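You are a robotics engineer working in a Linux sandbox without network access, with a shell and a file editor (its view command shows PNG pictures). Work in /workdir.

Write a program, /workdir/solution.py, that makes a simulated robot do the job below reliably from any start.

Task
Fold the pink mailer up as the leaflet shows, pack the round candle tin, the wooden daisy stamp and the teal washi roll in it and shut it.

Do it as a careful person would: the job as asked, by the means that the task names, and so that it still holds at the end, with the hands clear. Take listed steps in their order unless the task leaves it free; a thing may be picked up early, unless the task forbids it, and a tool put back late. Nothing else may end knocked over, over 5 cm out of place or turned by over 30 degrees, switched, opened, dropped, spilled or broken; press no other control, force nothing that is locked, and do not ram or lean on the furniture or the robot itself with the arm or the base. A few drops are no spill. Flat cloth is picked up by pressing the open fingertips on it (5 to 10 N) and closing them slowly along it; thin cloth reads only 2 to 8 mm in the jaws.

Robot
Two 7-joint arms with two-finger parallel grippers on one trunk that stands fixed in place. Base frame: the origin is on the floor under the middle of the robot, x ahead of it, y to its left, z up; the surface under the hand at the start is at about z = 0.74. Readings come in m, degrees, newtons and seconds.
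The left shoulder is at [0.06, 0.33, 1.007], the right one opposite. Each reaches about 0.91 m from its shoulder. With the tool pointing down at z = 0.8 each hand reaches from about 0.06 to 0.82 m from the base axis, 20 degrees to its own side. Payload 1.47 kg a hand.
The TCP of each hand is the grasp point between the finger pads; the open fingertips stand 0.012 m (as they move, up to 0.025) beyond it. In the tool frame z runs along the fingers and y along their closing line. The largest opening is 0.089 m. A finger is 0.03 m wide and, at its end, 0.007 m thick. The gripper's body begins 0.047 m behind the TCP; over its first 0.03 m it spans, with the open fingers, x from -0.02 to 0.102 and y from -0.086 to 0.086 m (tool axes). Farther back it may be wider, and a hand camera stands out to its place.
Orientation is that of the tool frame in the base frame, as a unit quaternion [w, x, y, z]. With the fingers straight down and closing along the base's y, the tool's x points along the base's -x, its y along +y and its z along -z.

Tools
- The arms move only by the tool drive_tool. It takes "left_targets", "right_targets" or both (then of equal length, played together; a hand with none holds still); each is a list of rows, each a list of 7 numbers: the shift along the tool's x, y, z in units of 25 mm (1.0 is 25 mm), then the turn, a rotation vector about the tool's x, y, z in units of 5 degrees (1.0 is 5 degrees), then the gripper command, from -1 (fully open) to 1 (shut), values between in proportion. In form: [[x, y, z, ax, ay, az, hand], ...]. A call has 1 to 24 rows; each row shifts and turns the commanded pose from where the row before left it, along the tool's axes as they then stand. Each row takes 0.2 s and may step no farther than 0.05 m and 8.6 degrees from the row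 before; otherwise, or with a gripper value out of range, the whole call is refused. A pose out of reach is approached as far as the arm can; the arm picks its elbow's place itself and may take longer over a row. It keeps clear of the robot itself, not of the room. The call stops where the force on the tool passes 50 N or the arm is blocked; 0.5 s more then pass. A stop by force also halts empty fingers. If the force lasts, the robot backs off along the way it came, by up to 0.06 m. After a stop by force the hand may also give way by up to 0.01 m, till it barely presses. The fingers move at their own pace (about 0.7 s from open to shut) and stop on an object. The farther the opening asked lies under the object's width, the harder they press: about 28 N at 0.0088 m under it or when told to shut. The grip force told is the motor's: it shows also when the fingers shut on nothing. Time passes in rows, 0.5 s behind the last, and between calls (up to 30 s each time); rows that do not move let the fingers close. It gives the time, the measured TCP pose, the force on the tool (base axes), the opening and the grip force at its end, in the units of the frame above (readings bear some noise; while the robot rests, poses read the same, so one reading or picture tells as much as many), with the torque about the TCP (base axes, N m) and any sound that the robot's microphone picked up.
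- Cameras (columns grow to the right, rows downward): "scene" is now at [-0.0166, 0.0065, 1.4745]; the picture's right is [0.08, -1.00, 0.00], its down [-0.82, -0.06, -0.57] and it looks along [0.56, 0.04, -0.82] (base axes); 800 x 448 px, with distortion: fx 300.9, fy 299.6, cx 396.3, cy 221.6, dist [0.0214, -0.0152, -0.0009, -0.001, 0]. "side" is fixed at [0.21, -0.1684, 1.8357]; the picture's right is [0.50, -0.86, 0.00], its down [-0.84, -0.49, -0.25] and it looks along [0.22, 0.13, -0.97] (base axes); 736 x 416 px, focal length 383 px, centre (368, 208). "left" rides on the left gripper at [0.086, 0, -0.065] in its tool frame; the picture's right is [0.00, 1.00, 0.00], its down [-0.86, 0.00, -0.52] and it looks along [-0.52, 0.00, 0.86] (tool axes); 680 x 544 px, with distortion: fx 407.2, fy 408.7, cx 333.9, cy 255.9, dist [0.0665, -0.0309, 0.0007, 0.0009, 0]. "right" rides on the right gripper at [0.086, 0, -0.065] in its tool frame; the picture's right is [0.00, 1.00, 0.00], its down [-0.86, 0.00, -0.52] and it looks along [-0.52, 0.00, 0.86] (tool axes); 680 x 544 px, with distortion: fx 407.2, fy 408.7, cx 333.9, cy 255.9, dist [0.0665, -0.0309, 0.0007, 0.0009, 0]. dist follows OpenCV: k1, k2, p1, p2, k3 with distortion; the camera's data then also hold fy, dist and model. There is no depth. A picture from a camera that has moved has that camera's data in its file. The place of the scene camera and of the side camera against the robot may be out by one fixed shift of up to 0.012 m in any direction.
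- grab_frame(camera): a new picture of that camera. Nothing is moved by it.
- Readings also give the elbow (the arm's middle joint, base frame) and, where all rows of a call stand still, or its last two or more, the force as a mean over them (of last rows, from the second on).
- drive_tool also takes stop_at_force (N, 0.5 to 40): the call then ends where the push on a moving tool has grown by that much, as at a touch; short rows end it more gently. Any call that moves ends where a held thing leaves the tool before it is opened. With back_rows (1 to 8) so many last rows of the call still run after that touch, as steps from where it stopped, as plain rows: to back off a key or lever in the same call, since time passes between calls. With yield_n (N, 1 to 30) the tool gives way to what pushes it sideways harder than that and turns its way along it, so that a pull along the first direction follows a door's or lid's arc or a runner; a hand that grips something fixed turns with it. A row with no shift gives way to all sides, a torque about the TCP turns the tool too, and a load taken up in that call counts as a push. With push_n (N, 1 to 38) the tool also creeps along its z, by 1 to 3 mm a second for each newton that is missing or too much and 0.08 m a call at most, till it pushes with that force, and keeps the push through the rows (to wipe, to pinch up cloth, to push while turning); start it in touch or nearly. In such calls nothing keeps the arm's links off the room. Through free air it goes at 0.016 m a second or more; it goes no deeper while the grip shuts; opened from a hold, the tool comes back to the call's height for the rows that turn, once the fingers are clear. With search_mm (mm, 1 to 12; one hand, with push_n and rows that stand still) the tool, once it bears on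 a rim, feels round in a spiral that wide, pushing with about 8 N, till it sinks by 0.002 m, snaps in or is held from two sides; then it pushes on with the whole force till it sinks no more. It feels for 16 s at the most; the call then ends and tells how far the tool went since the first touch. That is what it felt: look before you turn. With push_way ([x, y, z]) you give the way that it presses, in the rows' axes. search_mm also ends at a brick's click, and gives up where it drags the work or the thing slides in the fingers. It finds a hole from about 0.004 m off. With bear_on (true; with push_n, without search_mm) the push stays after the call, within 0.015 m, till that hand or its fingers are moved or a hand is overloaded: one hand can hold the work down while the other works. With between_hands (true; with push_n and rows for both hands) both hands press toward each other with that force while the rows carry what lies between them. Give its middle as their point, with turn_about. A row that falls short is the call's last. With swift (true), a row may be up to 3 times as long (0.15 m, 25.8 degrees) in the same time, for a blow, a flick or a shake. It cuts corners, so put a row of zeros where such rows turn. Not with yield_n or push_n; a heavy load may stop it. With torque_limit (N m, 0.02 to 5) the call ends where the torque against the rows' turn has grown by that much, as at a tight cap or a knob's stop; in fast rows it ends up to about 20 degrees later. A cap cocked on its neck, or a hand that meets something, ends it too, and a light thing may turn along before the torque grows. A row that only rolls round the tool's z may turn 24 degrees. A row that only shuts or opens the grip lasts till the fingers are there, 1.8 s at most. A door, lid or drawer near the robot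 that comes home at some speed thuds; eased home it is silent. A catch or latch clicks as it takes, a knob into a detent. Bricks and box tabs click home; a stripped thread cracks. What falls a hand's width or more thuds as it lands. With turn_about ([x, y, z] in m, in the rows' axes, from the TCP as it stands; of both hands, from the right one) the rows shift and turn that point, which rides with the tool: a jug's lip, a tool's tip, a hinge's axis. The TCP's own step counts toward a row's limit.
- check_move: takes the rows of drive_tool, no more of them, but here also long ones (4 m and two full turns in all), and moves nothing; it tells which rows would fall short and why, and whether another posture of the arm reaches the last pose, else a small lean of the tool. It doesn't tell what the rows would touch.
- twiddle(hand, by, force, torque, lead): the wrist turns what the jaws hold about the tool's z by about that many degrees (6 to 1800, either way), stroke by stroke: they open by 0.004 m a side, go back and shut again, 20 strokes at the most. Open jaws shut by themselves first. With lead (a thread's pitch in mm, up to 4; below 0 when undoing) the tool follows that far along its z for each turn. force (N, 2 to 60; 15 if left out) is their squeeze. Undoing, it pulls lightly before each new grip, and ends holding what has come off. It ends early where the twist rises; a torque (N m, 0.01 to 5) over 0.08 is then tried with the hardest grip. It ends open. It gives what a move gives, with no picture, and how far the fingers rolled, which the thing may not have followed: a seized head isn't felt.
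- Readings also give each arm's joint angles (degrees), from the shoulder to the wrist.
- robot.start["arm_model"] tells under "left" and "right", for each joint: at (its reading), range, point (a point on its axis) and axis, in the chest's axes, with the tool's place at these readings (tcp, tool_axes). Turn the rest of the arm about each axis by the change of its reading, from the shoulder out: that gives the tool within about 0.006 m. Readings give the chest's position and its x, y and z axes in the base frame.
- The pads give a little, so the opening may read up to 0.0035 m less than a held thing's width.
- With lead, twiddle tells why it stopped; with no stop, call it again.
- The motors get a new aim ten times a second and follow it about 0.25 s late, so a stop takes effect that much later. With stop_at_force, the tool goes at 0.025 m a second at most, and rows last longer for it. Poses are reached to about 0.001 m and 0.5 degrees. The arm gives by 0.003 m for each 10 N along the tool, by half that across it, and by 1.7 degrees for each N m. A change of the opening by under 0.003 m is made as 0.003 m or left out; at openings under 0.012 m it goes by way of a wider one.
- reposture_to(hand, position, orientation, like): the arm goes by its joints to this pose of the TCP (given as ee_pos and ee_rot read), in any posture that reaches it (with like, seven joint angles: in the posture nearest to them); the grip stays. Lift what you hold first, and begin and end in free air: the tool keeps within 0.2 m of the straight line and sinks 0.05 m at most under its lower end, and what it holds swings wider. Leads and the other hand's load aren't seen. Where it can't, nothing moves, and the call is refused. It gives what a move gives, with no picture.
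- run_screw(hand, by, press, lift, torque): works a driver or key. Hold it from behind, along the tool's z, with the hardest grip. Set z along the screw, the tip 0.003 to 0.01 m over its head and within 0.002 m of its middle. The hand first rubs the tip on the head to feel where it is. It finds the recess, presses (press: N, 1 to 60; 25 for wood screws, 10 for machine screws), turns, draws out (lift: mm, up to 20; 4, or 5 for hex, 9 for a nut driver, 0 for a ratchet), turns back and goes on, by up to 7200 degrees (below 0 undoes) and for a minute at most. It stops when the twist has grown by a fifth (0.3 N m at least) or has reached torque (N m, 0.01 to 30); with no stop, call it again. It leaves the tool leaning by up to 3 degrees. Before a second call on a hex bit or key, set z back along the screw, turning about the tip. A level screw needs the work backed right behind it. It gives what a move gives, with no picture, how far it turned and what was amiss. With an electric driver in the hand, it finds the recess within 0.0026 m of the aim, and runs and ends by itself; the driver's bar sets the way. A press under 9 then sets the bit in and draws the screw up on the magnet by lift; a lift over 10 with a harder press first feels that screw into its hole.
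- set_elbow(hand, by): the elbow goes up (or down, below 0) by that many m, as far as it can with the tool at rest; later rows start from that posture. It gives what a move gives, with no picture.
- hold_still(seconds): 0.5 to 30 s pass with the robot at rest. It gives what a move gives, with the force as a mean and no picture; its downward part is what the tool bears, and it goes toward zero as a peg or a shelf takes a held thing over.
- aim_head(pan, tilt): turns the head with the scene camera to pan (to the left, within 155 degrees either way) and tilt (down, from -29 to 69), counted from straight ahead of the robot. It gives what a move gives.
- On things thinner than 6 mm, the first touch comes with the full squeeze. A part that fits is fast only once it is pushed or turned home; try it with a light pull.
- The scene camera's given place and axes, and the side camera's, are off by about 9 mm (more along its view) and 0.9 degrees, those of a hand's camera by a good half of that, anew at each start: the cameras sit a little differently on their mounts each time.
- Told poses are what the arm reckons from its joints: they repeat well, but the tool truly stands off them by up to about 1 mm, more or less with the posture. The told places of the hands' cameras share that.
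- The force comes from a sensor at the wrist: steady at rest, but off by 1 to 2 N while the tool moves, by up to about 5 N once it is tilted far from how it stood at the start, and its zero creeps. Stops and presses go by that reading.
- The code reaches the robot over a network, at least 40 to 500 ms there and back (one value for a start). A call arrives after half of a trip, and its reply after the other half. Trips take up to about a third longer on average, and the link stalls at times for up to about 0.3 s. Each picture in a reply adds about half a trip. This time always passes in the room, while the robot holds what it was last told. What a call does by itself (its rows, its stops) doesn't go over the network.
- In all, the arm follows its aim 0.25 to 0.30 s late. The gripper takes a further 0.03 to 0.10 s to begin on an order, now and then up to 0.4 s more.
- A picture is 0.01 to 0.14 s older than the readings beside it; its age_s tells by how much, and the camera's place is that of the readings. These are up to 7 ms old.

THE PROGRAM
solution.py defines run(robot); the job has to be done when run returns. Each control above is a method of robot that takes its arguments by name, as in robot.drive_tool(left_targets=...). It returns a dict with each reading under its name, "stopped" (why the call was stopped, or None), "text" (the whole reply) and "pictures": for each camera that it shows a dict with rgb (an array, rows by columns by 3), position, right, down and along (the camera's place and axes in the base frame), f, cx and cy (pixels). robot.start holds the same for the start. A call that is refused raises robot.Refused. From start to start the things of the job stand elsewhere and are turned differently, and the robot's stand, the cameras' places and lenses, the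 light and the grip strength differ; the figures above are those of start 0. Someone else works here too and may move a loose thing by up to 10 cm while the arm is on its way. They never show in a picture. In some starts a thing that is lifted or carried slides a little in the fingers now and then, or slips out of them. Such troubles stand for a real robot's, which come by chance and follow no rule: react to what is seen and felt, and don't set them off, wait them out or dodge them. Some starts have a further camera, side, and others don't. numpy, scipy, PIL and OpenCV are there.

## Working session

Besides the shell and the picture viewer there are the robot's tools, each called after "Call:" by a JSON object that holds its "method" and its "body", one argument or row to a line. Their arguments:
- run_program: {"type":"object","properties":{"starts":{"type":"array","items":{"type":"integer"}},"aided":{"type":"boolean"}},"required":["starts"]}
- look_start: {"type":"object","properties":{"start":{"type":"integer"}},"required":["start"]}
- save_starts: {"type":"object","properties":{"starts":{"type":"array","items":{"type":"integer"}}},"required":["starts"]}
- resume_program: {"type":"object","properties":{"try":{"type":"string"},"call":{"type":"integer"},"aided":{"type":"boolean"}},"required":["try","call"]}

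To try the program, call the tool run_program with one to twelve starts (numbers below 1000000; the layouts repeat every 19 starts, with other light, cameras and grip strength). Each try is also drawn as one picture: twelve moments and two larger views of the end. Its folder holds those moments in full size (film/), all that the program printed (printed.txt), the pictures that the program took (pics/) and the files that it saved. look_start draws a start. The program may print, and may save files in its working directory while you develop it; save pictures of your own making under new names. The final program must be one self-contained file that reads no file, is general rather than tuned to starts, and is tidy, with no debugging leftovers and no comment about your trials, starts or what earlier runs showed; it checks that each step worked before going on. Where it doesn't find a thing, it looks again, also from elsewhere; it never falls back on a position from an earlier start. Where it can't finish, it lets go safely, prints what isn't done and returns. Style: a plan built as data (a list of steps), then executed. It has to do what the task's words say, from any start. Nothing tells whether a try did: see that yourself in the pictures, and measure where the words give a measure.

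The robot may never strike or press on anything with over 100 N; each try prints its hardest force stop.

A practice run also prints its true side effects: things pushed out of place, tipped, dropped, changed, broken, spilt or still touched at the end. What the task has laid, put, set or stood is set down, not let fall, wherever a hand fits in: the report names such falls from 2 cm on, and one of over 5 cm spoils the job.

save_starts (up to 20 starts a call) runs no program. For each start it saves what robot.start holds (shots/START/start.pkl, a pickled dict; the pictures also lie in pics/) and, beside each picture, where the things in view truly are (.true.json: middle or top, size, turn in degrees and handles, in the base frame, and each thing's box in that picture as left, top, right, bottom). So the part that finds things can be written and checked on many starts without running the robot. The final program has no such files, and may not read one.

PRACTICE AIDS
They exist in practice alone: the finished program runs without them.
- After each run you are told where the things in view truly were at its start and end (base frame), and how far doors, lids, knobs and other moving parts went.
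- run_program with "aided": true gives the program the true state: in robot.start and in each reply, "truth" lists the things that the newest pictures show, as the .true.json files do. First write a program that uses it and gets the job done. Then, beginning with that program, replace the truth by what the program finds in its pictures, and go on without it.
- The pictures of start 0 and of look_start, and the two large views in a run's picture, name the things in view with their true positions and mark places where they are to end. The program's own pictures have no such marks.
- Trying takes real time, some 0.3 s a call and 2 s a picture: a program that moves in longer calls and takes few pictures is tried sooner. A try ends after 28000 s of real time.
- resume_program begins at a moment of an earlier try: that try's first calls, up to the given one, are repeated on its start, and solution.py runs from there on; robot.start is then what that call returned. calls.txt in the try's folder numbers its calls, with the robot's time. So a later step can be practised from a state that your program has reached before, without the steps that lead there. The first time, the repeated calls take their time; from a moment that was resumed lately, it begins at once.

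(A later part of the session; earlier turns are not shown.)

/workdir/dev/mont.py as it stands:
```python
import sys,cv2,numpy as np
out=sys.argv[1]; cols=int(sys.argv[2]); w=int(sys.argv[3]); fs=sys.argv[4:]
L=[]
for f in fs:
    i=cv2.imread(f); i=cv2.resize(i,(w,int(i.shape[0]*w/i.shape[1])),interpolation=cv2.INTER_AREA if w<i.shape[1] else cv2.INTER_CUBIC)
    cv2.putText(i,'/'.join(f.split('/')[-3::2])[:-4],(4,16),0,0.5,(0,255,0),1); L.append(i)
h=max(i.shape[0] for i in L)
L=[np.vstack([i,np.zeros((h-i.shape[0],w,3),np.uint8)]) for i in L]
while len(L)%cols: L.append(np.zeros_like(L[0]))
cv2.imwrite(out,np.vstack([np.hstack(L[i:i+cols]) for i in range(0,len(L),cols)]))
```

```bash
cd /workdir; cat src/c_job.py src/d_table.py src/e_pack.py
```

```text
# ---------------------------------------------------------------- what is known, and looking

CAMERAS = ('left', 'right', 'scene')
AHEAD = Frame(0.0, 0.0, -90.0)

Load = namedtuple('Load', 'side name taken_at')


class Job:
    """The robot and all that it has seen."""

    def __init__(self, robot):
        self.rig = Rig(robot)
        self.mounts = {name: np.zeros(6) for name in CAMERAS}
        self.desk = self.box = self.route = self.clutter = self.load = None
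        self.angles, self.things, self.locked = {}, {}, set()

    def view(self, name):
        """A picture; one that is washed out is taken again."""
        for _ in range(3):
            picture = self.rig.robot.grab_frame(camera=name)['pictures'][name]
            if np.mean(picture['rgb'][::4, ::4, 0] >= 254) < 0.15:
                break
        return View(name, picture, self.mounts[name], self.rig.limbs())

    def look(self, *guesses, cameras=CAMERAS):
        """Measure the mailer's place and folds; each guess gives angles that some creases may have by now."""
        views = [self.view(name) for name in cameras]
        worked = {name for guess in guesses for name in guess}
        fits = [measure(views, self.box, {**self.angles, **guess}, worked) for guess in guesses or [{}]]
        fit = max(fits, key=lambda fit: overlap(views, fit.box, fit.angles))
        if fit.agreement < 0.5:
            raise Trouble('the mailer is not seen where it should be')
        self.box, self.angles = fit.box, fit.angles
        return views

    def look_past(self, side):
        """Measure the mailer while one hand is over it."""
        self.look(cameras=(HAND[-side], 'scene'))

    def perch(self, side):
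        """From where a hand's camera overlooks the mailer, with the hand clear of it."""
        middle = Frame(np.clip(self.box.x, 440, 560), np.clip(self.box.y, -80, 80), -90, side)
        return middle.way((190, 20, 245), 0, (12, 0), OPEN)

    def withdraw(self, *sides):
        """Take hands back to their perches, and their arms into the resting posture."""
        rig = self.rig
        for side in sides:
            if side in rig.bearing:
                rig.ease(side)
            if np.linalg.norm(rig.aim[side].p - self.perch(side).p) > 15:
                rig.travel({side: self.perch(side)}, 255)
            if abs(rig.posture(side, rig.aim[side])[0] - rig.joints(side))[[0, 2]].max() > 50:
                rig.nudge(side, 60 * UP)
                rig.unwind(side, rig.aim[side])
                rig.move(side, self.perch(side))

    def stand_wide(self):
        """Both hands out to the sides, so that the head sees the whole table."""
        self.rig.travel({side: wide_way(side) for side in HAND}, 255)


def wide_way(side):
    return AHEAD.mirrored(side).way((440, 450, 310), 90, (0, -30), OPEN)


def measure(views, box, angles, worked):
    """Fit the mailer where it last was; if that is poor, also where the last view shows it."""
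    slack = {name: 3.0 for name in PANELS if name != 'floor' and angles} | dict.fromkeys(worked, 20.0)
    fit = fit_mailer(views, box, angles, slack)
    if fit.agreement < 0.7:
        rough = rough_place(views[-1], box, angles, box.yaw + np.arange(-45, 46, 5), 150)
        fit = max(fit, fit_mailer(views, rough, angles, slack), key=lambda fit: fit.agreement)
    return fit


# ---------------------------------------------------------------- surveying and making room

MIDDLE = np.array([0.0, 55.0, 0.0])
INSET = 84.0


def survey(job):
    """Find the flat blank, true up the cameras on it, and find the table's front edge."""
    rig = job.rig
    rig.drive({side: [Way(np.array([400.0, -300.0 * side, TABLE + 320]), rig.aim[side].R, OPEN)] for side in HAND})
    for side in HAND:
        rig.unwind(side, wide_way(side))
    rig.last = rig.robot.aim_head(pan=0, tilt=52)
    views = [job.view('scene')]
    rough = rough_place(views[0], Frame(550, 0, 0), {}, np.arange(0, 360, 5), 400)
    middle = rough.world(MIDDLE)
    over = Frame(np.clip(middle[0], 480, 540), np.clip(middle[1], -80, 100), -90)
    for point, facing, lean in (((140, 10, 290), 90, (15, -25)), ((200, 30, 270), 180, (45, 0)),
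                                ((130, 30, 290), 0, (0, 0))):
        rig.travel({side: over.mirrored(side).way(point, facing, lean, OPEN) for side in HAND})
        views += [job.view(name) for name in HAND.values()]
    start = fit_mailer(views[1:], rough, {}, {}, (40, 25, 15)).box
    fit = fit_mailer(views, start, {}, {}, (40, 25, 14, 8, 5, 3, 2, 2), CAMERAS)
    if min(fit_mailer([view], fit.box, {}, {}, (2,)).agreement for view in views) < 0.55:
        raise Trouble('the pictures of the flat mailer do not agree')
    job.box, job.mounts, job.desk = fit.box, fit.mounts, front_edge(views[1:])
    if job.desk is None:
        raise Trouble("the table's front edge is not seen")


def take_stock(job):
    """With the whole table in view, find the mailer, the things to pack, and what else stands there."""
    job.stand_wide()
    view = job.look(cameras=('scene',))[0]
    for name, kind in KINDS.items():
        job.things[name] = find_thing(view, kind, np.array([job.desk.x + 200, 0, 0]), 680)

    def known(points):
        near = [np.linalg.norm(points[..., :2] - thing.p[:2], axis=-1) < 55 for thing in job.things.values()]
        return (off_blank(job.box.local(points)) < 12) | np.any(near, 0)

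    job.clutter = clutter(view, job.desk, known)


def blank_at(desk, pose):
    """The mailer's frame for a pose of its middle: x, y and turn in the desk's frame."""
    yaw = desk.yaw + pose[2]
    origin = desk.world([pose[0], pose[1], 0]) - turn(UP, yaw) @ MIDDLE
    return Frame(origin[0], origin[1], wrap(yaw))


def pose_of(desk, box):
    return np.r_[desk.local(box.world(MIDDLE))[:2], wrap(box.yaw - desk.yaw)]


def gaps_to_blank(poses, points):
    """For poses of the blank and points in the desk's frame, how far each point lies outside it."""
    offset = (points[:, :2] @ [1, 1j]) - (poses[..., :2] @ [1, 1j])[..., None]
    local = offset * np.exp(-1j * np.radians(poses[..., 2:]))
    return off_blank(np.stack([local.real, local.imag + MIDDLE[1]], -1))


def room_to_fold(points, across):
    """How far points of the desk's frame lie outside the room that the folding takes at this place."""
    x, y = abs(points[..., 0] - across), points[..., 1]
    return np.minimum(np.maximum(x - 265, y - 290), np.maximum(x - 185, y - 480))


def along(corners, count=12):
    """Poses along the legs between corner poses."""
    share = np.linspace(0, 1, count + 1)[1:, None]
    legs = corners[..., :-1, None, :] * (1 - share) + corners[..., 1:, None, :] * share
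    return legs.reshape(*corners.shape[:-2], -1, 3)


def plan_route(desk, box, clutter_points, things):
    """Corner poses that take the blank to the front edge, square to it, past what stands on the table."""
    fixed = desk.local(clutter_points)
    fixed = fixed[(abs(fixed[:, 0]) < 650) & (fixed[:, 1] < 650)]
    loose = desk.local([thing.p for thing in things.values()])
    places = np.arange(-70.0, 71, 5)
    crowding = [np.maximum(130 - room_to_fold(fixed, x), 0).max(initial=0) for x in places]
    across = places[np.argmin(np.square(crowding) / 60 + abs(places))]
    rim = np.concatenate([panel.outline for panel in PANELS.values()]) @ [1, 1j] - 1j * MIDDLE[1]

    def cost(corners):
        poses = along(corners)
        length = np.repeat(np.linalg.norm(np.diff(corners, axis=1) * [1, 1, 2.5], axis=2), 12, 1) / 12
        overhang = -(poses[..., 1] + (rim * np.exp(1j * np.radians(poses[..., 2:]))).imag.min(-1))
        pinch = np.maximum(35 - gaps_to_blank(poses, fixed).min(-1, initial=35), 0)
        stray = np.maximum(np.hypot(poses[..., 0], poses[..., 1] + desk.x - 400) - 230, 0)
        swept = (gaps_to_blank(poses, loose).min(1) < 45).sum(-1)
        return (length * (1 + (pinch / 6) ** 2 + (np.maximum(overhang - 40, 0) / 15) ** 2 + (stray / 20) ** 2)
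                ).sum(1) + 120 * swept

    start, routes, chance = pose_of(desk, box), [], np.random.default_rng(0)
    for end in (0.0, 360.0 * np.sign(start[2])):
        best = np.linspace(start, [across, INSET + MIDDLE[1], end], 4)
        for spread in np.geomspace(90, 8, 9):
            tries = best + chance.normal(size=(60, 4, 3)) * spread * [1, 1, 0.3] * [[0], [1], [1], [0]]
            tries[0] = best
            costs = cost(tries)
            best = tries[costs.argmin()]
        routes.append((costs.min(), best))
    return min(routes, key=lambda route: route[0])[1]


def free_spot(job, name, side):
    """The nearest spot where a thing is out of the mailer's way and easy to take up again."""
    desk = job.desk
    x, y = np.meshgrid(np.arange(-640.0, 641, 12), np.arange(45.0, 460, 12))
    spots = np.c_[x.ravel(), y.ravel(), np.zeros(x.size)]
    others = desk.local([thing.p for other, thing in job.things.items() if other != name])
    room = np.min([gaps_to_blank(np.vstack([job.route[:1], along(job.route)]), spots).min(0) - 62,
                   room_to_fold(spots, job.route[-1, 0]) - 38,
                   cKDTree(desk.local(job.clutter)).query(spots)[0] - 48,
                   cKDTree(others).query(spots)[0] - 85,
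                   670 - np.linalg.norm((desk.world(spots) - job.rig.arm[side].points[1])[:, :2], axis=1)], 0)
    way_there = np.linalg.norm(spots - desk.local(job.things[name].p), axis=1)
    best = np.argmin(way_there + 40 * np.maximum(-room, 0) + np.maximum(15 - room, 0))
    if room[best] < -15:
        raise Trouble('there is no free spot for the ' + KINDS[name].title)
    return desk.world(spots[best])


def in_the_way(job):
    """The things to pack that the blank would sweep, or that stand where it is to be folded."""
    names = []
    for name, thing in job.things.items():
        spot = job.desk.local(thing.p)
        gaps = gaps_to_blank(np.vstack([job.route[:1], along(job.route)]), spot[None])[:, 0]
        if gaps.min() < min(45, gaps[0] - 2) or gaps[0] < 20 or room_to_fold(spot, job.route[-1, 0]) < 25:
            names.append(name)
    return names


def make_room(job):
    take_stock(job)
    job.route = plan_route(job.desk, job.box, job.clutter, job.things)
    for name in in_the_way(job):
        set_aside(job, name, *hover_over(job, name))
        job.withdraw(1, -1)


def drag(job, goal):
    """With a hand pressing on it on either side, slide the flat blank toward a pose of its middle."""
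    rig, desk = job.rig, job.desk
    start = pose_of(desk, job.box)
    stroke = np.r_[goal[:2] - start[:2], wrap(goal[2] - start[2])] * [1.1, 1.1, 1.15]

    def hands(share, rise):
        x, y, _ = start + share * stroke
        frame = Frame(*desk.world([x, y - 10, 0])[:2], desk.yaw + (share - 0.5) * stroke[2])
        return {side: frame.mirrored(side).way((92, 0, CARD + 2 + rise), 0, (8, 0)) for side in HAND}

    rig.travel(hands(0, 12), 70)
    depth = {side: -rig.give(side) @ (6 * UP) for side in HAND}
    rig.drive({side: [shifted(way, depth[side])] for side, way in hands(0, 0).items()}, step=4)
    if not all(2 < rig.force(side)[2] < 16 for side in HAND):
        raise Trouble('the hands do not bear on the flat mailer as they should')
    shares = span(0, 1, 1 / max(np.hypot(*stroke[:2]) / 6, abs(stroke[2]) / 2, 1))[1:]
    rig.drive({side: [*(shifted(hands(share, 0)[side], depth[side]) for share in shares), hands(1, 3)[side],
                      hands(1, 40)[side], shifted(hands(1, 190)[side], desk.axes @ [60 * side, 0, 0], OPEN)]
               for side in HAND})
    job.box = blank_at(desk, start + stroke / [1.1, 1.1, 1.15])


def at_the_edge(job):
    x, y, turned = pose_of(job.desk, job.box) - job.route[-1]
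    return abs(x) < 20 and abs(y) < 5 and abs(wrap(turned)) < 2.5


def slide_to_edge(job):
    """Follow the route stroke by stroke, looking after each."""
    job.withdraw(1, -1)
    job.look()
    ahead = along(job.route, 30)
    for _ in range(24):
        if at_the_edge(job):
            return
        offsets = ahead - pose_of(job.desk, job.box)
        sizes = np.maximum(np.hypot(offsets[:, 0], offsets[:, 1]) / 70, abs(wrap(offsets[:, 2])) / 36)
        if sizes.min() > 0.7:
            raise Trouble('the mailer has left its route')
        nearest = sizes.argmin()
        last = nearest + np.argmax(np.r_[sizes[nearest:], 2] > 1) - 1
        drag(job, ahead[last])
        ahead = ahead[nearest:]
        job.look()
    raise Trouble('the mailer does not follow the hands')


# ---------------------------------------------------------------- taking things up and setting them down

SURE = {'tin': 0.45, 'roll': 0.3, 'stamp': 0.55}
GRIP_DEPTH = {'tin': 13.0, 'roll': 11.0, 'stamp': 12.0}

# Along the mailer: where a thing is lowered, which is where there is most room, and where it is to stand.
Berth = namedtuple('Berth', 'entry x')
BERTHS = {'tin': Berth(-38, -49), 'stamp': Berth(24, 1), 'roll': Berth(55, 52)}
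BERTH_Y, CLEAR_OF_WING = -4.0, -45.0


def hand_for(job, thing):
    return 1 if thing.p[1] < job.box.y else -1


def in_mailer(job, point):
    x, y, _ = job.box.local(point)
    return len(job.locked) == 2 and abs(x) < 85 and abs(y) < 50


def grip_at(frame, point, name, lean=0.0):
    """The pose, facing along the frame's x, in which the fingers hold a thing whose base is at point."""
    kind = KINDS[name]
    rise = kind.height - GRIP_DEPTH[name] + 6 * abs(sin(lean))
    return frame.way(np.add(point, rise * UP), 0, (lean, 0), kind.length)


def grasp_of(job, name, side):
    """The pose that takes a thing up by its length: upright if the arm allows, and clear of what stands near."""
    kind, thing = KINDS[name], job.things[name]
    base = (0, 0, thing.p[2] - TABLE)
    bearings = np.arange(-180, 180, 15) if kind.length == kind.width else thing.yaw + np.array([90, -90])
    if in_mailer(job, thing.p):
        outward = job.box.yaw + 90 - 90 * side
        bearing = min(bearings, key=lambda bearing: abs(wrap(bearing - outward)))
        return grip_at(Frame(*thing.p[:2], bearing), base, name)
    others = [other.p for key, other in job.things.items() if key != name]
    fixed, choices = cKDTree(job.clutter), []
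    for bearing in bearings:
        for lean in (0, -12, 12, -22, 22, -32, 32):
            way = grip_at(Frame(*thing.p[:2], bearing), base, name, lean)
            fingers = thing.p + np.outer([1, -1], way.R[:, 1]) * (kind.length / 2 + 14)
            clear = min(fixed.query(fingers)[0].min(), cKDTree(others).query(fingers)[0].min() - 30)
            camera = thing.p + way.R @ [92, 0, -100] * [1, 1, 0]
            cramped = 10 * max(25 - clear, 0) + 3 * max(35 - fixed.query(camera)[0], 0)
            far = not job.rig.reaches(side, shifted(way, 60 * UP))
            choices.append((1000 * far + 12 * abs(lean) + cramped + wrap(side * bearing + 70) ** 2 / 150, way))
    return min(choices, key=lambda choice: choice[0])[1]


def spot_thing(job, view, name, middle, reach):
    """The likeliest place of a thing near middle, on the table or on the mailer's floor."""
    thing = find_thing(view, KINDS[name], middle, reach)
    if off_blank(job.box.local(thing.p)) < 0 if not job.angles else in_mailer(job, thing.p):
        thing = find_thing(view, KINDS[name], thing.p, 15, CARD)
    return thing


def convincing(name, thing, expected):
    """A fainter likeness will do at the place where the thing is expected."""
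    return thing.score > SURE[name] * (0.6 if np.linalg.norm((thing.p - expected)[:2]) < 15 else 1.0)


def search_for(job, name):
    """Look for a thing over the whole table: with the head, then with the hands' cameras."""
    job.stand_wide()
    middle = np.array([job.desk.x + 200, 0, 0])
    best = spot_thing(job, job.view('scene'), name, middle, 680)
    for across, ahead in ((440, 520), (170, 520), (170, 400)):
        if best.score > SURE[name]:
            break
        job.rig.travel({side: AHEAD.mirrored(side).way((across, ahead, 330), 90, (0, -35), OPEN) for side in HAND})
        best = max([best] + [spot_thing(job, job.view(camera), name, middle, 680) for camera in HAND.values()],
                   key=lambda thing: thing.score)
    job.withdraw(1, -1)
    if best.score < SURE[name]:
        raise Trouble(f'the {KINDS[name].title} is not to be seen')
    job.things[name] = best


def hover_over(job, name):
    """Bring a hand over a thing till it is seen to lie between the fingers; tells the hand and its grasp."""
    rig, hovering = job.rig, None
    for _ in range(6):
        before = job.things[name]
        side = hovering or hand_for(job, before)
        grasp = grasp_of(job, name, side)
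        rise = 75 if in_mailer(job, before.p) else 60
        rig.travel({side: shifted(grasp, rise * UP, OPEN)}, 80 if hovering else 255)
        thing = spot_thing(job, job.view(HAND[side]), name, before.p, 130)
        hovering = side if convincing(name, thing, before.p) else None
        if not hovering:
            search_for(job, name)
            continue
        job.things[name] = thing
        twist = wrap(2 * (thing.yaw - before.yaw)) / 2
        if np.linalg.norm(thing.p - before.p) < 10 and abs(twist) < 15:
            return side, Way(thing.p + turn(UP, twist) @ (grasp.p - before.p), turn(UP, twist) @ grasp.R, grasp.gap)
    raise Trouble(f'the {KINDS[name].title} is not found from near by')


def take_up(job, name, side, grasp):
    rig, kind = job.rig, KINDS[name]
    grasp = grasp._replace(gap=kind.length + (9 if in_mailer(job, job.things[name].p) else 22))
    rig.move(side, shifted(grasp, 55 * UP), shifted(grasp, (GRIP_DEPTH[name] + 8) * UP), step=12)
    rig.settle(side)
    if rig.feel(side, grasp, 6):
        raise Trouble('the fingers came down on something')
    rig.nudge(side, 0, kind.length - 6)
    if abs(rig.opening(side) - kind.length + 1) > 4:
        raise Trouble(f'the fingers did not close on the {kind.title}')
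    job.load = Load(side, name, rig.aim[side])


def carry(job, *path, step=20):
    rig, (side, name, taken_at) = job.rig, job.load
    rig.move(side, *(way._replace(gap=taken_at.gap) for way in path), step=step, carrying=True)
    if rig.opening(side) < KINDS[name].length - 5:
        raise Trouble(f'the {KINDS[name].title} slipped from the fingers')


def touch_down(job, way):
    """Lower the load toward a pose till it stands; tells how far above that pose this was."""
    rig, (side, _, taken_at) = job.rig, job.load
    carry(job, shifted(way, 22 * UP), step=12)
    rig.feel(side, shifted(way, -3 * UP, taken_at.gap), 2.5, 2.0, carrying=True)
    return (rig.pose(side).p - way.p)[2]


def let_stand(job, opening, rise):
    rig, (side, name, _) = job.rig, job.load
    job.load = None
    rig.move(side, rig.pose(side)._replace(gap=KINDS[name].length + opening))
    rig.nudge(side, rise * UP, step=15)


def set_aside(job, name, side, grasp):
    """Carry a thing, low over the table, to a spot where it is out of the way."""
    take_up(job, name, side, grasp)
    thing, spot = job.things[name], free_spot(job, name, side)
    between = np.linspace(thing.p, spot, 30)
    others = cKDTree([other.p for key, other in job.things.items() if key != name])
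    clear = min(cKDTree(job.clutter).query(between)[0].min(), others.query(between)[0].min() - 30)
    rise = (22 if clear > 40 else 32) * UP
    there = shifted(grasp, spot - thing.p)
    carry(job, shifted(grasp, rise), shifted(there, rise), step=15)
    job.things[name] = thing._replace(p=spot)
    touch_down(job, there)
    let_stand(job, 22, 60)
    seen = find_thing(job.view(HAND[side]), KINDS[name], spot, 60)
    if not convincing(name, seen, spot) or np.linalg.norm(seen.p - spot) > 15:
        raise Trouble(f'the {KINDS[name].title} does not stand where it was set down')
    job.things[name] = seen


def pack(job, name):
    """Take a thing up, bring it low to the mailer's side, lift it over the wall and set it down on its berth."""
    rig, berth = job.rig, BERTHS[name]
    side, grasp = hover_over(job, name)
    if grasp.R[2, 2] > -0.99:
        set_aside(job, name, side, grasp)
        job.withdraw(side)
        side, grasp = hover_over(job, name)

    def at(x, rise, y=BERTH_Y):
        return grip_at(job.box.mirrored(side), (x * side, y, CARD + rise), name)

    take_up(job, name, side, grasp)
    if in_mailer(job, job.things[name].p):
        carry(job, shifted(grasp, 26 * UP), at(berth.entry, 26), step=8)
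    else:
        lifted = shifted(grasp, 30 * UP)
        carry(job, shifted(grasp, 8 * UP), lifted, *glide(side, lifted, at(200 * side, 27, CLEAR_OF_WING)))
        job.look_past(side)
        carry(job, *(at(x, rise, CLEAR_OF_WING) for x, rise in ((150 * side, 27), (145 * side, 72), (berth.entry, 72))),
              at(berth.entry, 72))
    job.things[name] = job.things[name]._replace(p=job.box.world((berth.x, BERTH_Y, CARD)), yaw=job.box.yaw + 90)
    early = touch_down(job, at(berth.entry, 0))
    if early > 12:
        raise Trouble(f'something lies under the {KINDS[name].title}')
    carry(job, at(berth.entry, early + 2), at(berth.x, early + 2), step=5)
    rig.feel(side, at(berth.x, -3)._replace(gap=rig.aim[side].gap), 2.5, 1.5, carrying=True)
    let_stand(job, 9, 75)


def on_berth(job, name):
    """Whether both hands' cameras, from their perches, find the thing standing on its berth."""
    job.withdraw(1, -1)
    views = job.look()
    found = [spot_thing(job, view, name, job.box.origin, 90) for view in views[:2]]
    thing = max(found, key=lambda thing: thing.score)
    if not convincing(name, thing, job.things[name].p) or not in_mailer(job, thing.p):
        return False
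    job.things[name] = thing
    x, y, _ = job.box.local(thing.p)
    return abs(x - BERTHS[name].x) < 6 and -12 < y < 20
```

```bash
cd /workdir; cat src/f_fold.py src/g_lid.py src/h_plan.py
```

```text
# ---------------------------------------------------------------- folding the walls
# Each fold is written for the right hand; for the left one the mailer's frame is mirrored.

Hold = namedtuple('Hold', 'point facing lean gap push')


def come_over(job, side, way_in):
    """Bring a hand high over the pose that way_in gives for the mailer's frame, look again, and give that pose."""
    job.rig.travel({side: shifted(way_in(job.box.mirrored(side)), 90 * UP)}, 255)
    job.look_past(side)
    return way_in(job.box.mirrored(side))


def hold_down(job, side, hold):
    """Bear on the mailer with one hand, and see where that leaves it."""
    rise = tip_extent(tool_axes(hold.facing, hold.lean), UP, hold.gap) if hold.point[2] < WALL else 0.0
    way = come_over(job, side, lambda frame: frame.way(hold.point + rise * UP, hold.facing, hold.lean, hold.gap))
    job.rig.move(side, shifted(way, 90 * UP), shifted(way, 30 * UP), step=25)
    job.rig.press(side, way, job.box.mirrored(side).axes @ hold.push)
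    job.angles.pop('floor', None)
    job.look_past(side)


def swung(frame, way, pivot, axis, angle):
    """A pose turned about a line of the frame."""
    R = turn(frame.axes @ axis * frame.side, angle)
    pivot = frame.world(pivot)
    return Way(pivot + R @ (way.p - pivot), R @ way.R, way.gap)


def front_wall(job, side):
    """Lift the front wall from beneath, where it overhangs the table, and press it far over so that it stays up."""
    rig, frame = job.rig, job.box.mirrored(side)

    def at(y, z, lean):
        return frame.way((55, y, z), 90, (0, lean), on=(15, 0, 0))

    def arc(angle):
        return at(-HALF_WIDTH - 48 * cos(angle) - 1.5 * sin(angle), 1.5 + 48 * sin(angle) - 1.5 * cos(angle), -25)

    if job.desk.local(frame.world((55, -104, 0)))[1] > -9:
        raise Trouble('the front wall does not overhang the table')
    rig.travel({side: at(-130, 20, -25)})
    rig.move(side, at(-125, -17, -25), at(-104, -17, -25), *map(arc, span(-10, 105, 11)), step=12)
    for _ in range(2):
        rig.move(side, at(-30, 46, -15), at(-12, 42, -5), at(3, 32, 0), step=10)
        rig.insist(side, at(8, 21, 0), 12, 17)
        rig.move(side, at(-5, 40, 0), at(-35, 45, -25), at(-60, 49, -25), step=15)
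    rig.move(side, at(-90, 50, -25), step=15)


def pinch_front(job, side, x, height, lean=0.0):
    rig = job.rig
    grip = job.box.mirrored(side).way((x, -HALF_WIDTH, height), 0, (lean, 0))
    rig.travel({side: shifted(grip, (82 - height) * UP, 36)})
    rig.move(side, shifted(grip, 0, 36), step=15)
    rig.mind(side, 8)
    rig.move(side, grip)
    if not 1.5 < rig.opening(side) < 5:
        raise Trouble('the front wall is not between the fingers')
    return grip


def station(job):
    """Where the folding goes on once the front wall stands."""
    inset = np.clip(STATION_X - job.desk.x, HALF_WIDTH + 15, 200)
    return Frame(*job.desk.world([job.route[-1, 0], inset, 0])[:2], job.desk.yaw)


STATION_X = 495.0


def crease_back(job, side):
    """With the back wall held down, tip the rest up by the front wall, so that the back wall stays raised
    enough for a finger to get under it; then set the mailer down at its station."""
    rig, frame = job.rig, job.box.mirrored(side)
    grip = pinch_front(job, side, 50, 30, 35)

    def raised(angle):
        return swung(frame, grip, (0, HALF_WIDTH, 1.5), (1, 0, 0), -angle)

    rig.move(side, *map(raised, span(0, 50, 4)), *map(raised, span(50, 20, 5)))
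    job.withdraw(-side)
    placed = station(job).mirrored(side).way((50, -HALF_WIDTH, 30), 0, (35, 0))
    rig.move(side, *map(raised, span(20, 1, 4)), shifted(placed, UP), placed, step=12)
    rig.nudge(side, 0, 30)
    job.box = station(job)


def back_wall(job, side):
    """Lift the lid and back wall from beneath, and press the wall far over."""
    rig, frame = job.rig, job.box.mirrored(side)

    def at(angle, radius, x, lean):
        point = (x, HALF_WIDTH + radius * cos(angle) + 1.5 * sin(angle), 1.5 + radius * sin(angle) - 1.5 * cos(angle))
        return frame.way(point, 90, lean, on=(-15, 0, 0))

    rig.travel({side: frame.way((110, 228, 50), 90, (40, -8), on=(-15, 0, 0))})
    rig.move(side, at(10, 165, 91, (40, -8)), *(at(a, 145, 91, (40, 0.4 * a - 12)) for a in span(12, 50, 7)),
             *(at(a, 140, 88, (40, 8)) for a in span(57, 85, 7)), at(92, 125, 80, (38, 18)),
             at(95, 95, 65, (30, 22)), at(97, 70, 50, (25, 24)), at(100, 52, 42, (20, 25)), step=15)
    give = rig.give(side) @ frame.axes
    for _ in range(2):
        rig.move(side, *(shifted(at(a, 52, 36, (8, 25)), -give @ [0, 5, up])
                         for a, up in ((115, 2), (130, 6), (145, 10))), step=8)
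        rig.insist(side, at(160, 52, 36, (8, 25)), 20, 26)
        rig.dwell(3)
        rig.move(side, *(at(a, 50, 38, (10, 27)) for a in span(150, 100, 10)), step=10)
    rig.move(side, at(95, 50, 55, (28, 25)), at(75, 55, 75, (42, 22)), step=10)
    rig.move(side, *(frame.way(p, 90, (45, 15)) for p in ((95, 118, 35), (180, 125, 50))))


def ear(job, side, end):
    """Sweep an ear in with the shut fingers, till it nearly meets its wall."""
    rig, frame = job.rig, job.box.mirrored(side)

    def at(angle, radius=34.0):
        late = np.clip((angle - 30) / 110, 0, 1)
        lean = (40 - 15 * late, -22 * late * end)
        R = tool_axes(180, lean)
        outward, normal = np.array([cos(angle), -end * sin(angle), 0]), np.array([sin(angle), end * cos(angle), 0])
        hinge = np.array([EAR_HINGE, end * (HALF_WIDTH + 2), 18 + tip_extent(R, UP)])
        return frame.way(hinge + radius * outward + (CARD / 2 + tip_extent(R, normal)) * normal, 180, lean)

    behind = shifted(at(15), frame.axes @ [-5, 62 * end, 0])
    rig.travel({side: shifted(behind, frame.axes @ [30, 0, 30])})
    rig.move(side, behind, at(15), *map(at, span(30, 164, 15)), step=12)
    rig.move(side, *(at(a, 30) for a in span(155, 50, 15)), step=12)
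    rig.nudge(side, frame.axes @ [40, 0, 40])


def front_ear(job, side):
    ear(job, side, -1)


def back_ear(job, side):
    ear(job, side, 1)


def right_back_wall(job, side):
    """Push the back wall upright again, or its ears would stand too high for the sides to roll over them."""
    rig, frame = job.rig, job.box.mirrored(side)

    def at(x, behind):
        return frame.way((x, HALF_WIDTH + CARD / 2 + 7 + behind, 21), 180, (58, 0))

    rig.travel({side: shifted(at(150, 18), 30 * UP)})
    rig.move(side, at(125, 16), at(94, 16), step=12)
    rig.feel(side, at(94, -6), 7, 2)
    rig.move(side, at(94, 8), at(125, 10), shifted(at(150, 18), 30 * UP), step=15)


def crease_side(job, side):
    """Roll the mailer onto a side flap, so that the flap stays raised enough for a finger to get under it."""
    come_over(job, side, lambda frame: frame.way((50, -HALF_WIDTH, 18), gap=36))
    rig, frame = job.rig, job.box.mirrored(side)
    grip = pinch_front(job, side, 50, 18)

    def rolled(angle):
        return swung(frame, shifted(grip, UP * min(angle / 5, 2)), (HALF_LENGTH, 0, 1.5), (0, 1, 0), angle)

    rig.move(side, *map(rolled, span(0, 52, 4)), *map(rolled, span(52, 0, 6)))
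    rig.nudge(side, 0, 30)
    rig.nudge(side, 60 * UP)


def side_wall(job, side):
    """Raise the side flap, crease its top down on the ears, roll it over them between the open fingers,
    pinch its tabs into their slots, and press it home from above."""
    rig, frame = job.rig, job.box.mirrored(side)

    def inner_tip(x, z, lean, gap):
        return frame.way((x, 0, z), 90, (lean, -6), gap, on=(0, -gap / 2, 0))

    def clasp(x, z, lean, slack=0.0):
        """The inner fingertip at x and z, the outer one against the upright wall."""
        return inner_tip(x, z, lean, (HALF_LENGTH + 2 + slack - x) / cos(lean))

    def under(angle, radius, gap):
        return inner_tip(HALF_LENGTH + radius * cos(angle), radius * sin(angle), 42, gap)

    def over(angle):
        reach, top = np.interp(angle, (110, 150), (40, 47)), min(max(angle / 2, angle - 12), 98)
        return (HALF_LENGTH - 6.9 * sin(top) - reach * sin(angle) + 1.5 * cos(angle),
                59.5 + 6.9 * cos(top) + reach * cos(angle) + 1.5 * sin(angle), np.interp(angle, (60, 150), (42, 3)))

    stood = job.angles.get(('outer', side), 0) > 82
    if job.angles.get(('top', side), 0) + job.angles.get(('inner', side), 0) > 60:
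        rig.travel({side: inner_tip(125, 90, 52, 60)})
    else:
        rig.travel({side: under(14, 150, 0)})
        rig.move(side, under(5, 135, 0), under(6, 106, 0),
                 *(under(a, 104, np.clip(1.2 * (a - 25), 0, 60)) for a in span(12, 90, 6)),
                 *(inner_tip(*over(a), 60) for a in span(15, 45, 6)), step=12)
    rig.move(side, *(clasp(*pose) for pose in np.linspace((66, 90, 52, 3), (85, 66, 42, 2), 8)), step=8)
    rig.insist(side, clasp(83, 54.5, 42, 2), 9, 18)
    rig.move(side, *(clasp(*pose) for pose in np.linspace((83, 60, 42), over(96), 8)),
             *(clasp(*over(a)) for a in span(102, 144, 6)), step=8)
    rig.heard = ''
    for x, z in ((67.3, 13), (70.3, 14), (73.3, 16), (76.3, 18), (79.3, 20), (82.3, 22.5), (85.3, 25), (88.3, 27)):
        rig.move(side, clasp(x, z, 0))
    rig.move(side, frame.way((95, 0, 27), 90, (0, -6)))
    thickness = rig.opening(side)
    rig.nudge(side, 0, 24)
    rig.nudge(side, 46 * UP)
    if not 7 < thickness < 13:
        raise Trouble('the inner wall did not come down against the ears')
    top = frame.way((95, 0, 61), 90, (0, -3))
    rig.move(side, shifted(top, 12 * UP, 24), shifted(top, 10 * UP))
    rig.move(side, top, shifted(top, -28 * rig.give(side) @ UP), step=4)
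    rig.move(side, top, shifted(top, 20 * UP), step=8)
    if stood or 'click' in rig.heard:
        job.locked.add(side)


# ---------------------------------------------------------------- the lid

LID_HINGE = np.array([0, HALF_WIDTH, WALL + CARD / 2])
LID_LENGTH = LID_END - HALF_WIDTH - WALL


def lid_axes(tilt):
    """Columns: across the lid, along it from its hinge, and out of its inner face; tilt is forward from upright."""
    return turn((1, 0, 0), tilt) @ np.array([[1.0, 0, 0], [0, 0, -1], [0, 1, 0]])


def wing(job, side):
    """Fold a wing over onto the lid; the lid, which gives easily, first leans on the other hand."""
    rig, frame = job.rig, job.box.mirrored(side)

    def at(angle, tilt, off=0.0):
        lean = np.interp(angle, (0, 90, 170), (45, 35, 15)), np.interp(angle, (0, 90, 170), (15, 0, -10))
        axes = lid_axes(tilt)
        normal = axes @ [sin(angle), 0, -cos(angle)]
        point = LID_HINGE + axes @ [WING_HINGE + 36 * cos(angle), 62, 36 * sin(angle)]
        return frame.way(point + normal * (CARD / 2 + off + tip_extent(tool_axes(90, lean), normal)), 90, lean)

    tilt = job.angles['lid']
    behind = at(0, tilt, 22)
    rig.travel({side: shifted(behind, frame.axes @ [45, 0, 35])}, 220)
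    rig.move(side, behind, at(0, tilt), step=15)
    for stretch in (((5, -20), (10, -5), (15, 5), (30, 8), (45, 8), (60, 8), (75, 6)),
                    ((90, 0), (105, -10), (115, -25), (120, -40), (120, -55))):
        rig.move(side, *(at(*pose) for pose in stretch), step=8)
        rig.mind(side, 14)
    rig.move(side, at(125, -70), at(135, -76), at(150, -76), step=8)
    rig.move(side, at(120, -60), at(100, -45), at(80, -35), at(75, -35, 25), step=12)


def tuck_flap(job, side):
    """Pinch the tuck flap and fold it forward."""
    rig, frame = job.rig, job.box.mirrored(side)

    def at(tilt, angle, lean, gap):
        point = LID_HINGE + lid_axes(tilt) @ [0, LID_LENGTH, 0] + lid_axes(tilt + angle) @ [30, 20, -CARD / 2]
        way = frame.way(point, 0, (0, -lean), gap, on=(0, -max(gap, CARD) / 2, 0))
        return swung(frame, way, point, lid_axes(lean)[:, 2], -18)

    fork = frame.way((30, 150, 160), 0, (18, 0), 80)
    rig.travel({side: shifted(fork, 50 * UP)}, 255)
    rig.move(side, fork, frame.way((30, 105, 170), 0, (18, 0), 70), *(at(-10, 10, 0, gap) for gap in (50, 25, 0)), step=12)
    if not 1.5 < rig.opening(side) < 5:
        raise Trouble('the tuck flap is not between the fingers')
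    rig.move(side, *(at(-10 - 60 * u, 10 + 100 * u, 40 * u, 0) for u in span(0, 1, 0.08)), step=10)
    rig.dwell(3)
    rig.move(side, *(at(-70 + 36 * u, 110 - 58 * u, 40 - 22 * u, 0) for u in span(0, 1, 0.15)), step=10)
    rig.nudge(side, 0, 30)
    rig.nudge(side, -45 * rig.aim[side].R[:, 2])


def shut(job, side):
    """Bring the lid forward, squeeze the tuck flap under it, lead that in behind the front wall, press the lid down."""
    rig, frame = job.rig, job.box.mirrored(side)

    def on_lid(tilt, reach):
        return LID_HINGE + lid_axes(tilt) @ [0, reach, -CARD / 2]

    def behind(tilt, reach, gap, lean=0.0):
        return frame.way(on_lid(tilt, reach), 0, (0, -lean), gap, on=(0, -gap / 2, 0))

    def astride(tilt, reach, angle, radius=31):
        front = LID_HINGE + lid_axes(tilt) @ [0, LID_LENGTH, 0] + lid_axes(tilt + angle) @ [0, radius, -CARD / 2]
        _, ahead, down = on_lid(tilt, reach) - front
        return behind(tilt, reach, np.hypot(ahead, down), np.degrees(np.arctan2(down, ahead)))

    fork = frame.way((0, 152, 128), 0, (0, 0), 86, on=(0, -43, 0))
    rig.travel({side: shifted(fork, 75 * UP)}, 255)
    rig.move(side, fork, *(behind(t, 88, 80) for t in span(-20, 15, 9)), step=12)
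    rig.move(side, *(behind(t, 88, 78, 0.6 * (25 - t)) for t in span(25, 55, 10)), behind(55, 88, 50, -18), step=8)
    rig.move(side, behind(55, 88, 50, -16))
    rig.mind(side, 14)
    for stretch in (((55, 86, 55), (55, 83, 70, 29), (55, 80, 85, 27), (55, 76, 100, 25), (56, 72, 114, 24)),
                    ((62, 72, 114, 24), (69, 72, 112, 24)), ((74, 72, 108, 22), (78, 72, 102, 20)),
                    ((78, 72, 90, 18), (78, 74, 75, 14))):
        rig.move(side, *(astride(*pose) for pose in stretch), step=6)
        rig.mind(side, 14)
    rig.move(side, behind(78, 78, 48, 8), behind(79, 84, 54), behind(84, 88, 54), behind(88, 88, 54), step=4)
    rig.mind(side, 14)
    rig.move(side, behind(92, 88, 54), behind(97, 88, 54), step=3)
    rig.move(side, behind(75, 88, 64), shifted(behind(75, 88, 64), 60 * UP), step=10)


# ---------------------------------------------------------------- the plan

# A fold: the hand that works, how the other one holds, the angles that it leaves, and the least for the first.
Fold = namedtuple('Fold', 'act side hold result least')
# A step: what does it, what checks it, their arguments, and how many steps to go back for another try.
Step = namedtuple('Step', 'title act check subject back', defaults=((), 0))

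ON_FLOOR = Hold((35, 0, CARD), 0, (22, 0), 13, (0, 0, 24))
BEFORE_LID = Hold((12, 0, CARD), 270, (0, 0), 0, (0, 0, 28))


def fold(job, how):
    if how.hold:
        hold_down(job, -how.side, how.hold)
    how.act(job, how.side)


def folded(job, how):
    """Whether the mailer looks more like the fold done than half done or not begun, and far enough so."""
    job.withdraw(how.side, -how.side)
    before = {name: job.before.get(name, 0.0) for name in how.result}
    job.look(*({name: before[name] + share * (angle - before[name]) for name, angle in how.result.items()}
               for share in (1, 0.5, 0)))
    return job.angles[next(iter(how.result))] >= how.least and (how.act is not side_wall or how.side in job.locked)


def folding(title, *how):
    return Step(title, fold, folded, (Fold(*how),))


def rolled_over(side):
    return {('outer', side): 90, ('top', side): 92, ('inner', side): 87}


def bring_to_edge(job):
    make_room(job)
    slide_to_edge(job)


PLAN = [
    Step('find the mailer', survey, lambda job: job.desk is not None),
    Step("slide the blank to the table's edge", bring_to_edge, at_the_edge),
    folding('fold up the front wall', front_wall, 1, Hold((5, 16, CARD), 0, (30, 5), 0, (0, -3, 28)),
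            {'front': 90, ('ear', 1, -1): -38, ('ear', -1, -1): -38}, 75),
    folding('crease the back wall', crease_back, 1, Hold((55, 78, CARD), 0, (30, 0), 0, (0, 0, 22)),
            {'back': 16, 'floor': 16}, 9),
    folding('fold up the back wall', back_wall, 1, Hold((-30, -13, CARD), 270, (0, -20), 0, (0, 2, 28)),
            {'back': 90, 'floor': 0, 'lid': -33, ('ear', 1, 1): -36, ('ear', -1, 1): -36}, 82),
    *(folding(f'fold in the {HAND[side]} {name} ear', act, side, ON_FLOOR, {('ear', side, end): 85}, 60)
      for side in (-1, 1) for name, act, end in (('front', front_ear, -1), ('back', back_ear, 1))),
    folding('crease the right side', crease_side, 1, None, {('outer', 1): 22}, 12),
    folding('set the back wall upright', right_back_wall, -1, BEFORE_LID, {'back': 90}, 84),
    folding('fold and lock the right side', side_wall, 1, ON_FLOOR, rolled_over(1), 82)._replace(back=1),
    folding('crease the left side', crease_side, -1, None, {('outer', -1): 22}, 12),
    folding('fold and lock the left side', side_wall, -1, ON_FLOOR, rolled_over(-1), 82),
    *(folding(f'fold the {HAND[side]} wing', wing, side, BEFORE_LID, {('wing', side): 89, 'lid': -28}, 78)
      for side in (1, -1)),
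    folding('fold the tuck flap', tuck_flap, 1, Hold((15, -10, CARD), 270, (8, -20), 0, (0, 0, 28)),
            {'tuck': 53, 'lid': -35}, 40),
    *(Step(f'pack the {KINDS[name].title}', pack, on_berth, (name,)) for name in BERTHS),
    folding('shut the lid', shut, 1, Hold((106, 0, WALL + 0.5), 0, (20, 0), 64, (0, 0, 24)),
            {'lid': 90, 'tuck': 88}, 85),
]
TRIES = 4


def let_go(job):
    """After a trouble: set a load down again, and draw the hands back from the work."""
    rig = job.rig
    if job.load and rig.opening(job.load.side) > KINDS[job.load.name].length - 5:
        side, name, taken_at = job.load
        high = shifted(rig.aim[side], (TABLE + 110 - rig.aim[side].p[2]) * UP)
        carry(job, high, *glide(side, high, shifted(taken_at, 78 * UP)))
        touch_down(job, taken_at)
        let_stand(job, 9, 75)
    job.load = None
    for side in sorted(HAND, key=lambda side: side in rig.bearing):
        if side in rig.bearing:
            rig.ease(side)
        elif rig.aim[side].p[2] < TABLE + 230:
            way = rig.pose(side)._replace(gap=min(rig.opening(side) + 12, OPEN))
            rig.move(side, way)
            rig.move(side, shifted(way, -70 * way.R[:, 2]), step=10)


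def attempt(job, title, action, *arguments):
    """What an action gives, or False where it ran into trouble."""
    try:
        return action(job, *arguments)
    except (Trouble, job.rig.robot.Refused) as trouble:
        print(f'{title}: {trouble}')
        return False


def execute(job, plan):
    """Do the steps in order, each till its check holds; gives the steps that are left undone."""
    number, failures = 0, Counter()
    while number < len(plan) and failures[number] < TRIES:
        step = plan[number]
        job.before = dict(job.angles)
        if attempt(job, step.title, step.act, *step.subject) is False:
            attempt(job, step.title, let_go)
        if attempt(job, step.title, step.check, *step.subject):
            number += 1
        else:
            print(f'{step.title}: not so yet')
            failures[number] += 1
            number -= step.back if failures[number] < TRIES else 0
    return plan[number:]


def run(robot):
    undone = execute(Job(robot), PLAN)
    print('Not done: ' + '; '.join(step.title for step in undone) if undone else 'The mailer is packed and shut.')
```

```bash
cd /workdir; ls; ls start0/pics; ls v | head -50; ls runs/093_start12/pics | head -30
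```

```text
__pycache__
dev
old
pics
runs
shots
solution.py
src
start0
v
000_left.json
000_left.png
000_right.json
000_right.png
000_scene.json
000_scene.png
000_side.json
000_side.png
a.png
all_a.png
b.png
ov0.png
ov1.png
ov2.png
ov3.png
000_left.json
000_left.png
000_right.json
000_right.png
000_scene.json
000_scene.png
000_side.json
000_side.png
007_scene.json
007_scene.png
009_right.json
009_right.png
010_left.json
010_left.png
013_right.json
013_right.png
014_left.json
014_left.png
018_right.json
018_right.png
019_left.json
019_left.png
022_scene.json
022_scene.png
025_right.json
025_right.png
036_right.json
036_right.png
042_right.json
042_right.png
```

View /workdir/start0/pics/000_scene.png

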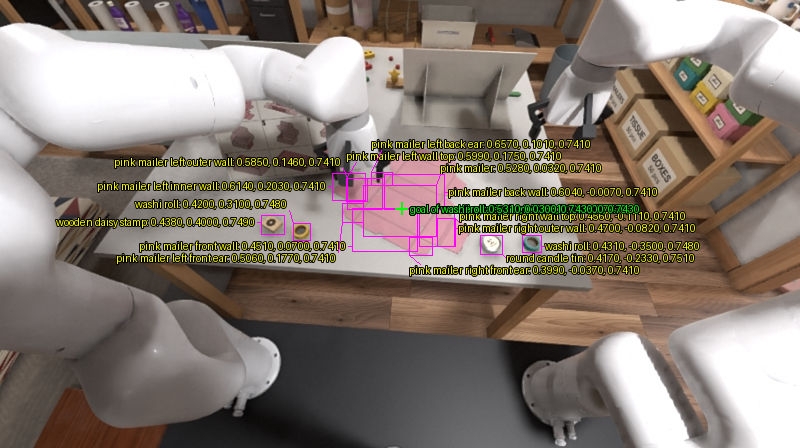

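View /workdir/start0/pics/000_side.png

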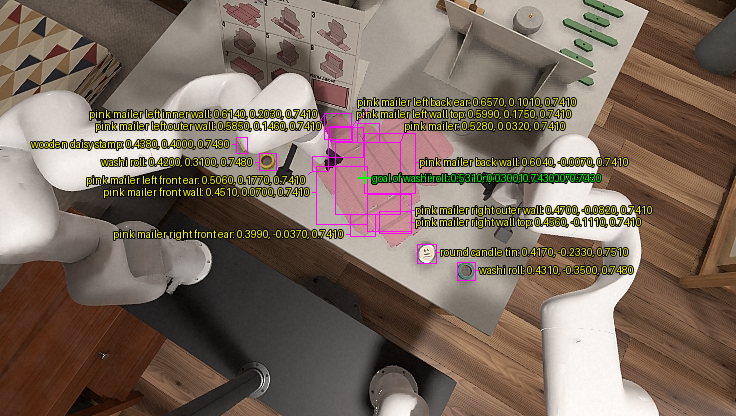

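```bash
cd /workdir; ls pics dev | head -80; ls runs | head -20; cat shots/0/pics/*side.true.json 2>/dev/null | head -80
```

```text
dev:
avg.npz
cam.py
chain.py
clr.py
col.py
fitc.py
item.py
k1.py
kin.py
lib0.py
lib1.py
m.sh
mk.sh
mont.py
off.py
ov.py
r1.py
r2.py
r3.py
r4.py
reach.py
st1.py
st10.py
sum.sh
t1.py
t2.py
t3.py
t4.py
t5.py
t6.py
t7.py
t8.py
t9.py

pics:
002_start0
003_start10
004_start10
005_start10
006_start10
007_start10
008_start10
009_start10
010_start10
011_start10
012_start10
013_start10
014_start10
015_start10
016_start10
017_start10
018_start10
019_start10
020_start10
021_start10
{"time_s": 0.0, "things": [{"name": "pink mailer", "centre": [0.528, 0.032, 0.741], "size": [0.196, 0.113, 0.003], "yaw": -117.0, "tilt": 0, "foot_top_z": [0.74, 0.743], "box": [335, 142, 400, 214]}, {"name": "round candle tin", "centre": [0.417, -0.233, 0.751], "size": [0.053, 0.053, 0.022], "yaw": -50.0, "tilt": 0, "foot_top_z": [0.74, 0.762], "box": [417, 244, 436, 263]}, {"name": "pink mailer inside", "top": [0.531, 0.03, 0.743], "size": [0.152, 0.086], "yaw": -117.0}, {"name": "wooden daisy stamp", "centre": [0.438, 0.4, 0.749], "size": [0.052, 0.038, 0.018], "yaw": 62.0, "tilt": 0, "foot_top_z": [0.74, 0.758], "box": [236, 137, 247, 153]}, {"name": "washi roll", "centre": [0.431, -0.35, 0.748], "size": [0.046, 0.046, 0.016], "yaw": -132.0, "tilt": 0, "foot_top_z": [0.74, 0.756], "box": [457, 262, 475, 280]}, {"name": "pink mailer front wall", "centre": [0.451, 0.07, 0.741], "moves": "turns", "axis": [0.45, 0.89, 0.0], "pivot": [0.477, 0.057, 0.741], "now": 0.0, "shut_open": [90.0, 0.0], "box": [316, 166, 367, 224]}, {"name": "pink mailer left front ear", "centre": [0.506, 0.177, 0.741], "handles": [[0.518, 0.192, 0.741]], "moves": "turns", "axis": [0.89, -0.45, 0.0],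 "pivot": [0.493, 0.155, 0.741], "now": -0.0, "shut_open": [90.0, 0.0], "box": [312, 156, 328, 171]}, {"name": "pink mailer left outer wall", "centre": [0.585, 0.146, 0.741], "moves": "turns", "axis": [0.89, -0.45, 0.0], "pivot": [0.572, 0.12, 0.741], "now": -0.0, "shut_open": [90.0, 0.0], "box": [328, 127, 363, 157]}, {"name": "pink mailer left wall top", "centre": [0.599, 0.175, 0.741], "moves": "turns", "axis": [0.89, -0.45, 0.0], "pivot": [0.598, 0.172, 0.741], "now": 0.0, "shut_open": [90.0, 0.0], "box": [330, 126, 352, 141]}, {"name": "pink mailer right front ear", "centre": [0.399, -0.037, 0.741], "handles": [[0.393, -0.057, 0.741]], "moves": "turns", "axis": [-0.89, 0.45, 0.0], "pivot": [0.408, -0.014, 0.741], "now": -0.0, "shut_open": [90.0, 0.0], "box": [350, 214, 375, 236]}, {"name": "washi roll", "centre": [0.42, 0.31, 0.748], "size": [0.046, 0.046, 0.016], "yaw": 0.0, "tilt": 0, "foot_top_z": [0.74, 0.756], "box": [259, 153, 276, 170]}, {"name": "pink mailer left inner wall", "centre": [0.614, 0.203, 0.741], "handles": [[0.623, 0.222, 0.741]], "moves": "turns", "axis": [0.89, -0.45, 0.0], "pivot": [0.601, 0.178, 0.741], "now": 0.0, "shut_open": [90.0, 0.0], "box": [324, 113, 351, 139]}, {"name": "pink mailer back wall", "centre": [0.604, -0.007, 0.741], "moves": "turns", "axis": [-0.45, -0.89, 0.0], "pivot": [0.578, 0.007, 0.741], "now": -0.0, "shut_open": [90.0, 0.0], "box": [364, 133, 415, 193]}, {"name": "pink mailer right outer wall", "centre": [0.47, -0.082, 0.741], "moves": "turns", "axis": [-0.89, 0.45, 0.0], "pivot": [0.484, -0.056, 0.741], "now": -0.0, "shut_open": [90.0, 0.0], "box": [367, 194, 411, 231]}, {"name": "pink mailer left back ear", "centre": [0.657, 0.101, 0.741], "handles": [[0.662, 0.12, 0.741]], "moves": "turns", "axis": [0.89, -0.45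, 0.0], "pivot": [0.647, 0.078, 0.741], "now": 0.0, "shut_open": [90.0, 0.0], "box": [357, 123, 379, 142]}, {"name": "pink mailer right wall top", "centre": [0.456, -0.111, 0.741], "moves": "turns", "axis": [-0.89, 0.45, 0.0], "pivot": [0.458, -0.108, 0.741], "now": 0.0, "shut_open": [90.0, 0.0], "box": [379, 211, 411, 233]}]}
```

```bash
cd /workdir; rm -f v/a.png; python3 dev/mont.py v/a.png 3 680 runs/093_start12/pics/010_left.png runs/093_start12/pics/014_left.png runs/093_start12/pics/019_left.png runs/093_start13/pics/010_left.png runs/093_start13/pics/014_left.png runs/093_start14/pics/010_left.png; ls v
```

```text
a.png
all_a.png
b.png
ov0.png
ov1.png
ov2.png
ov3.png
```

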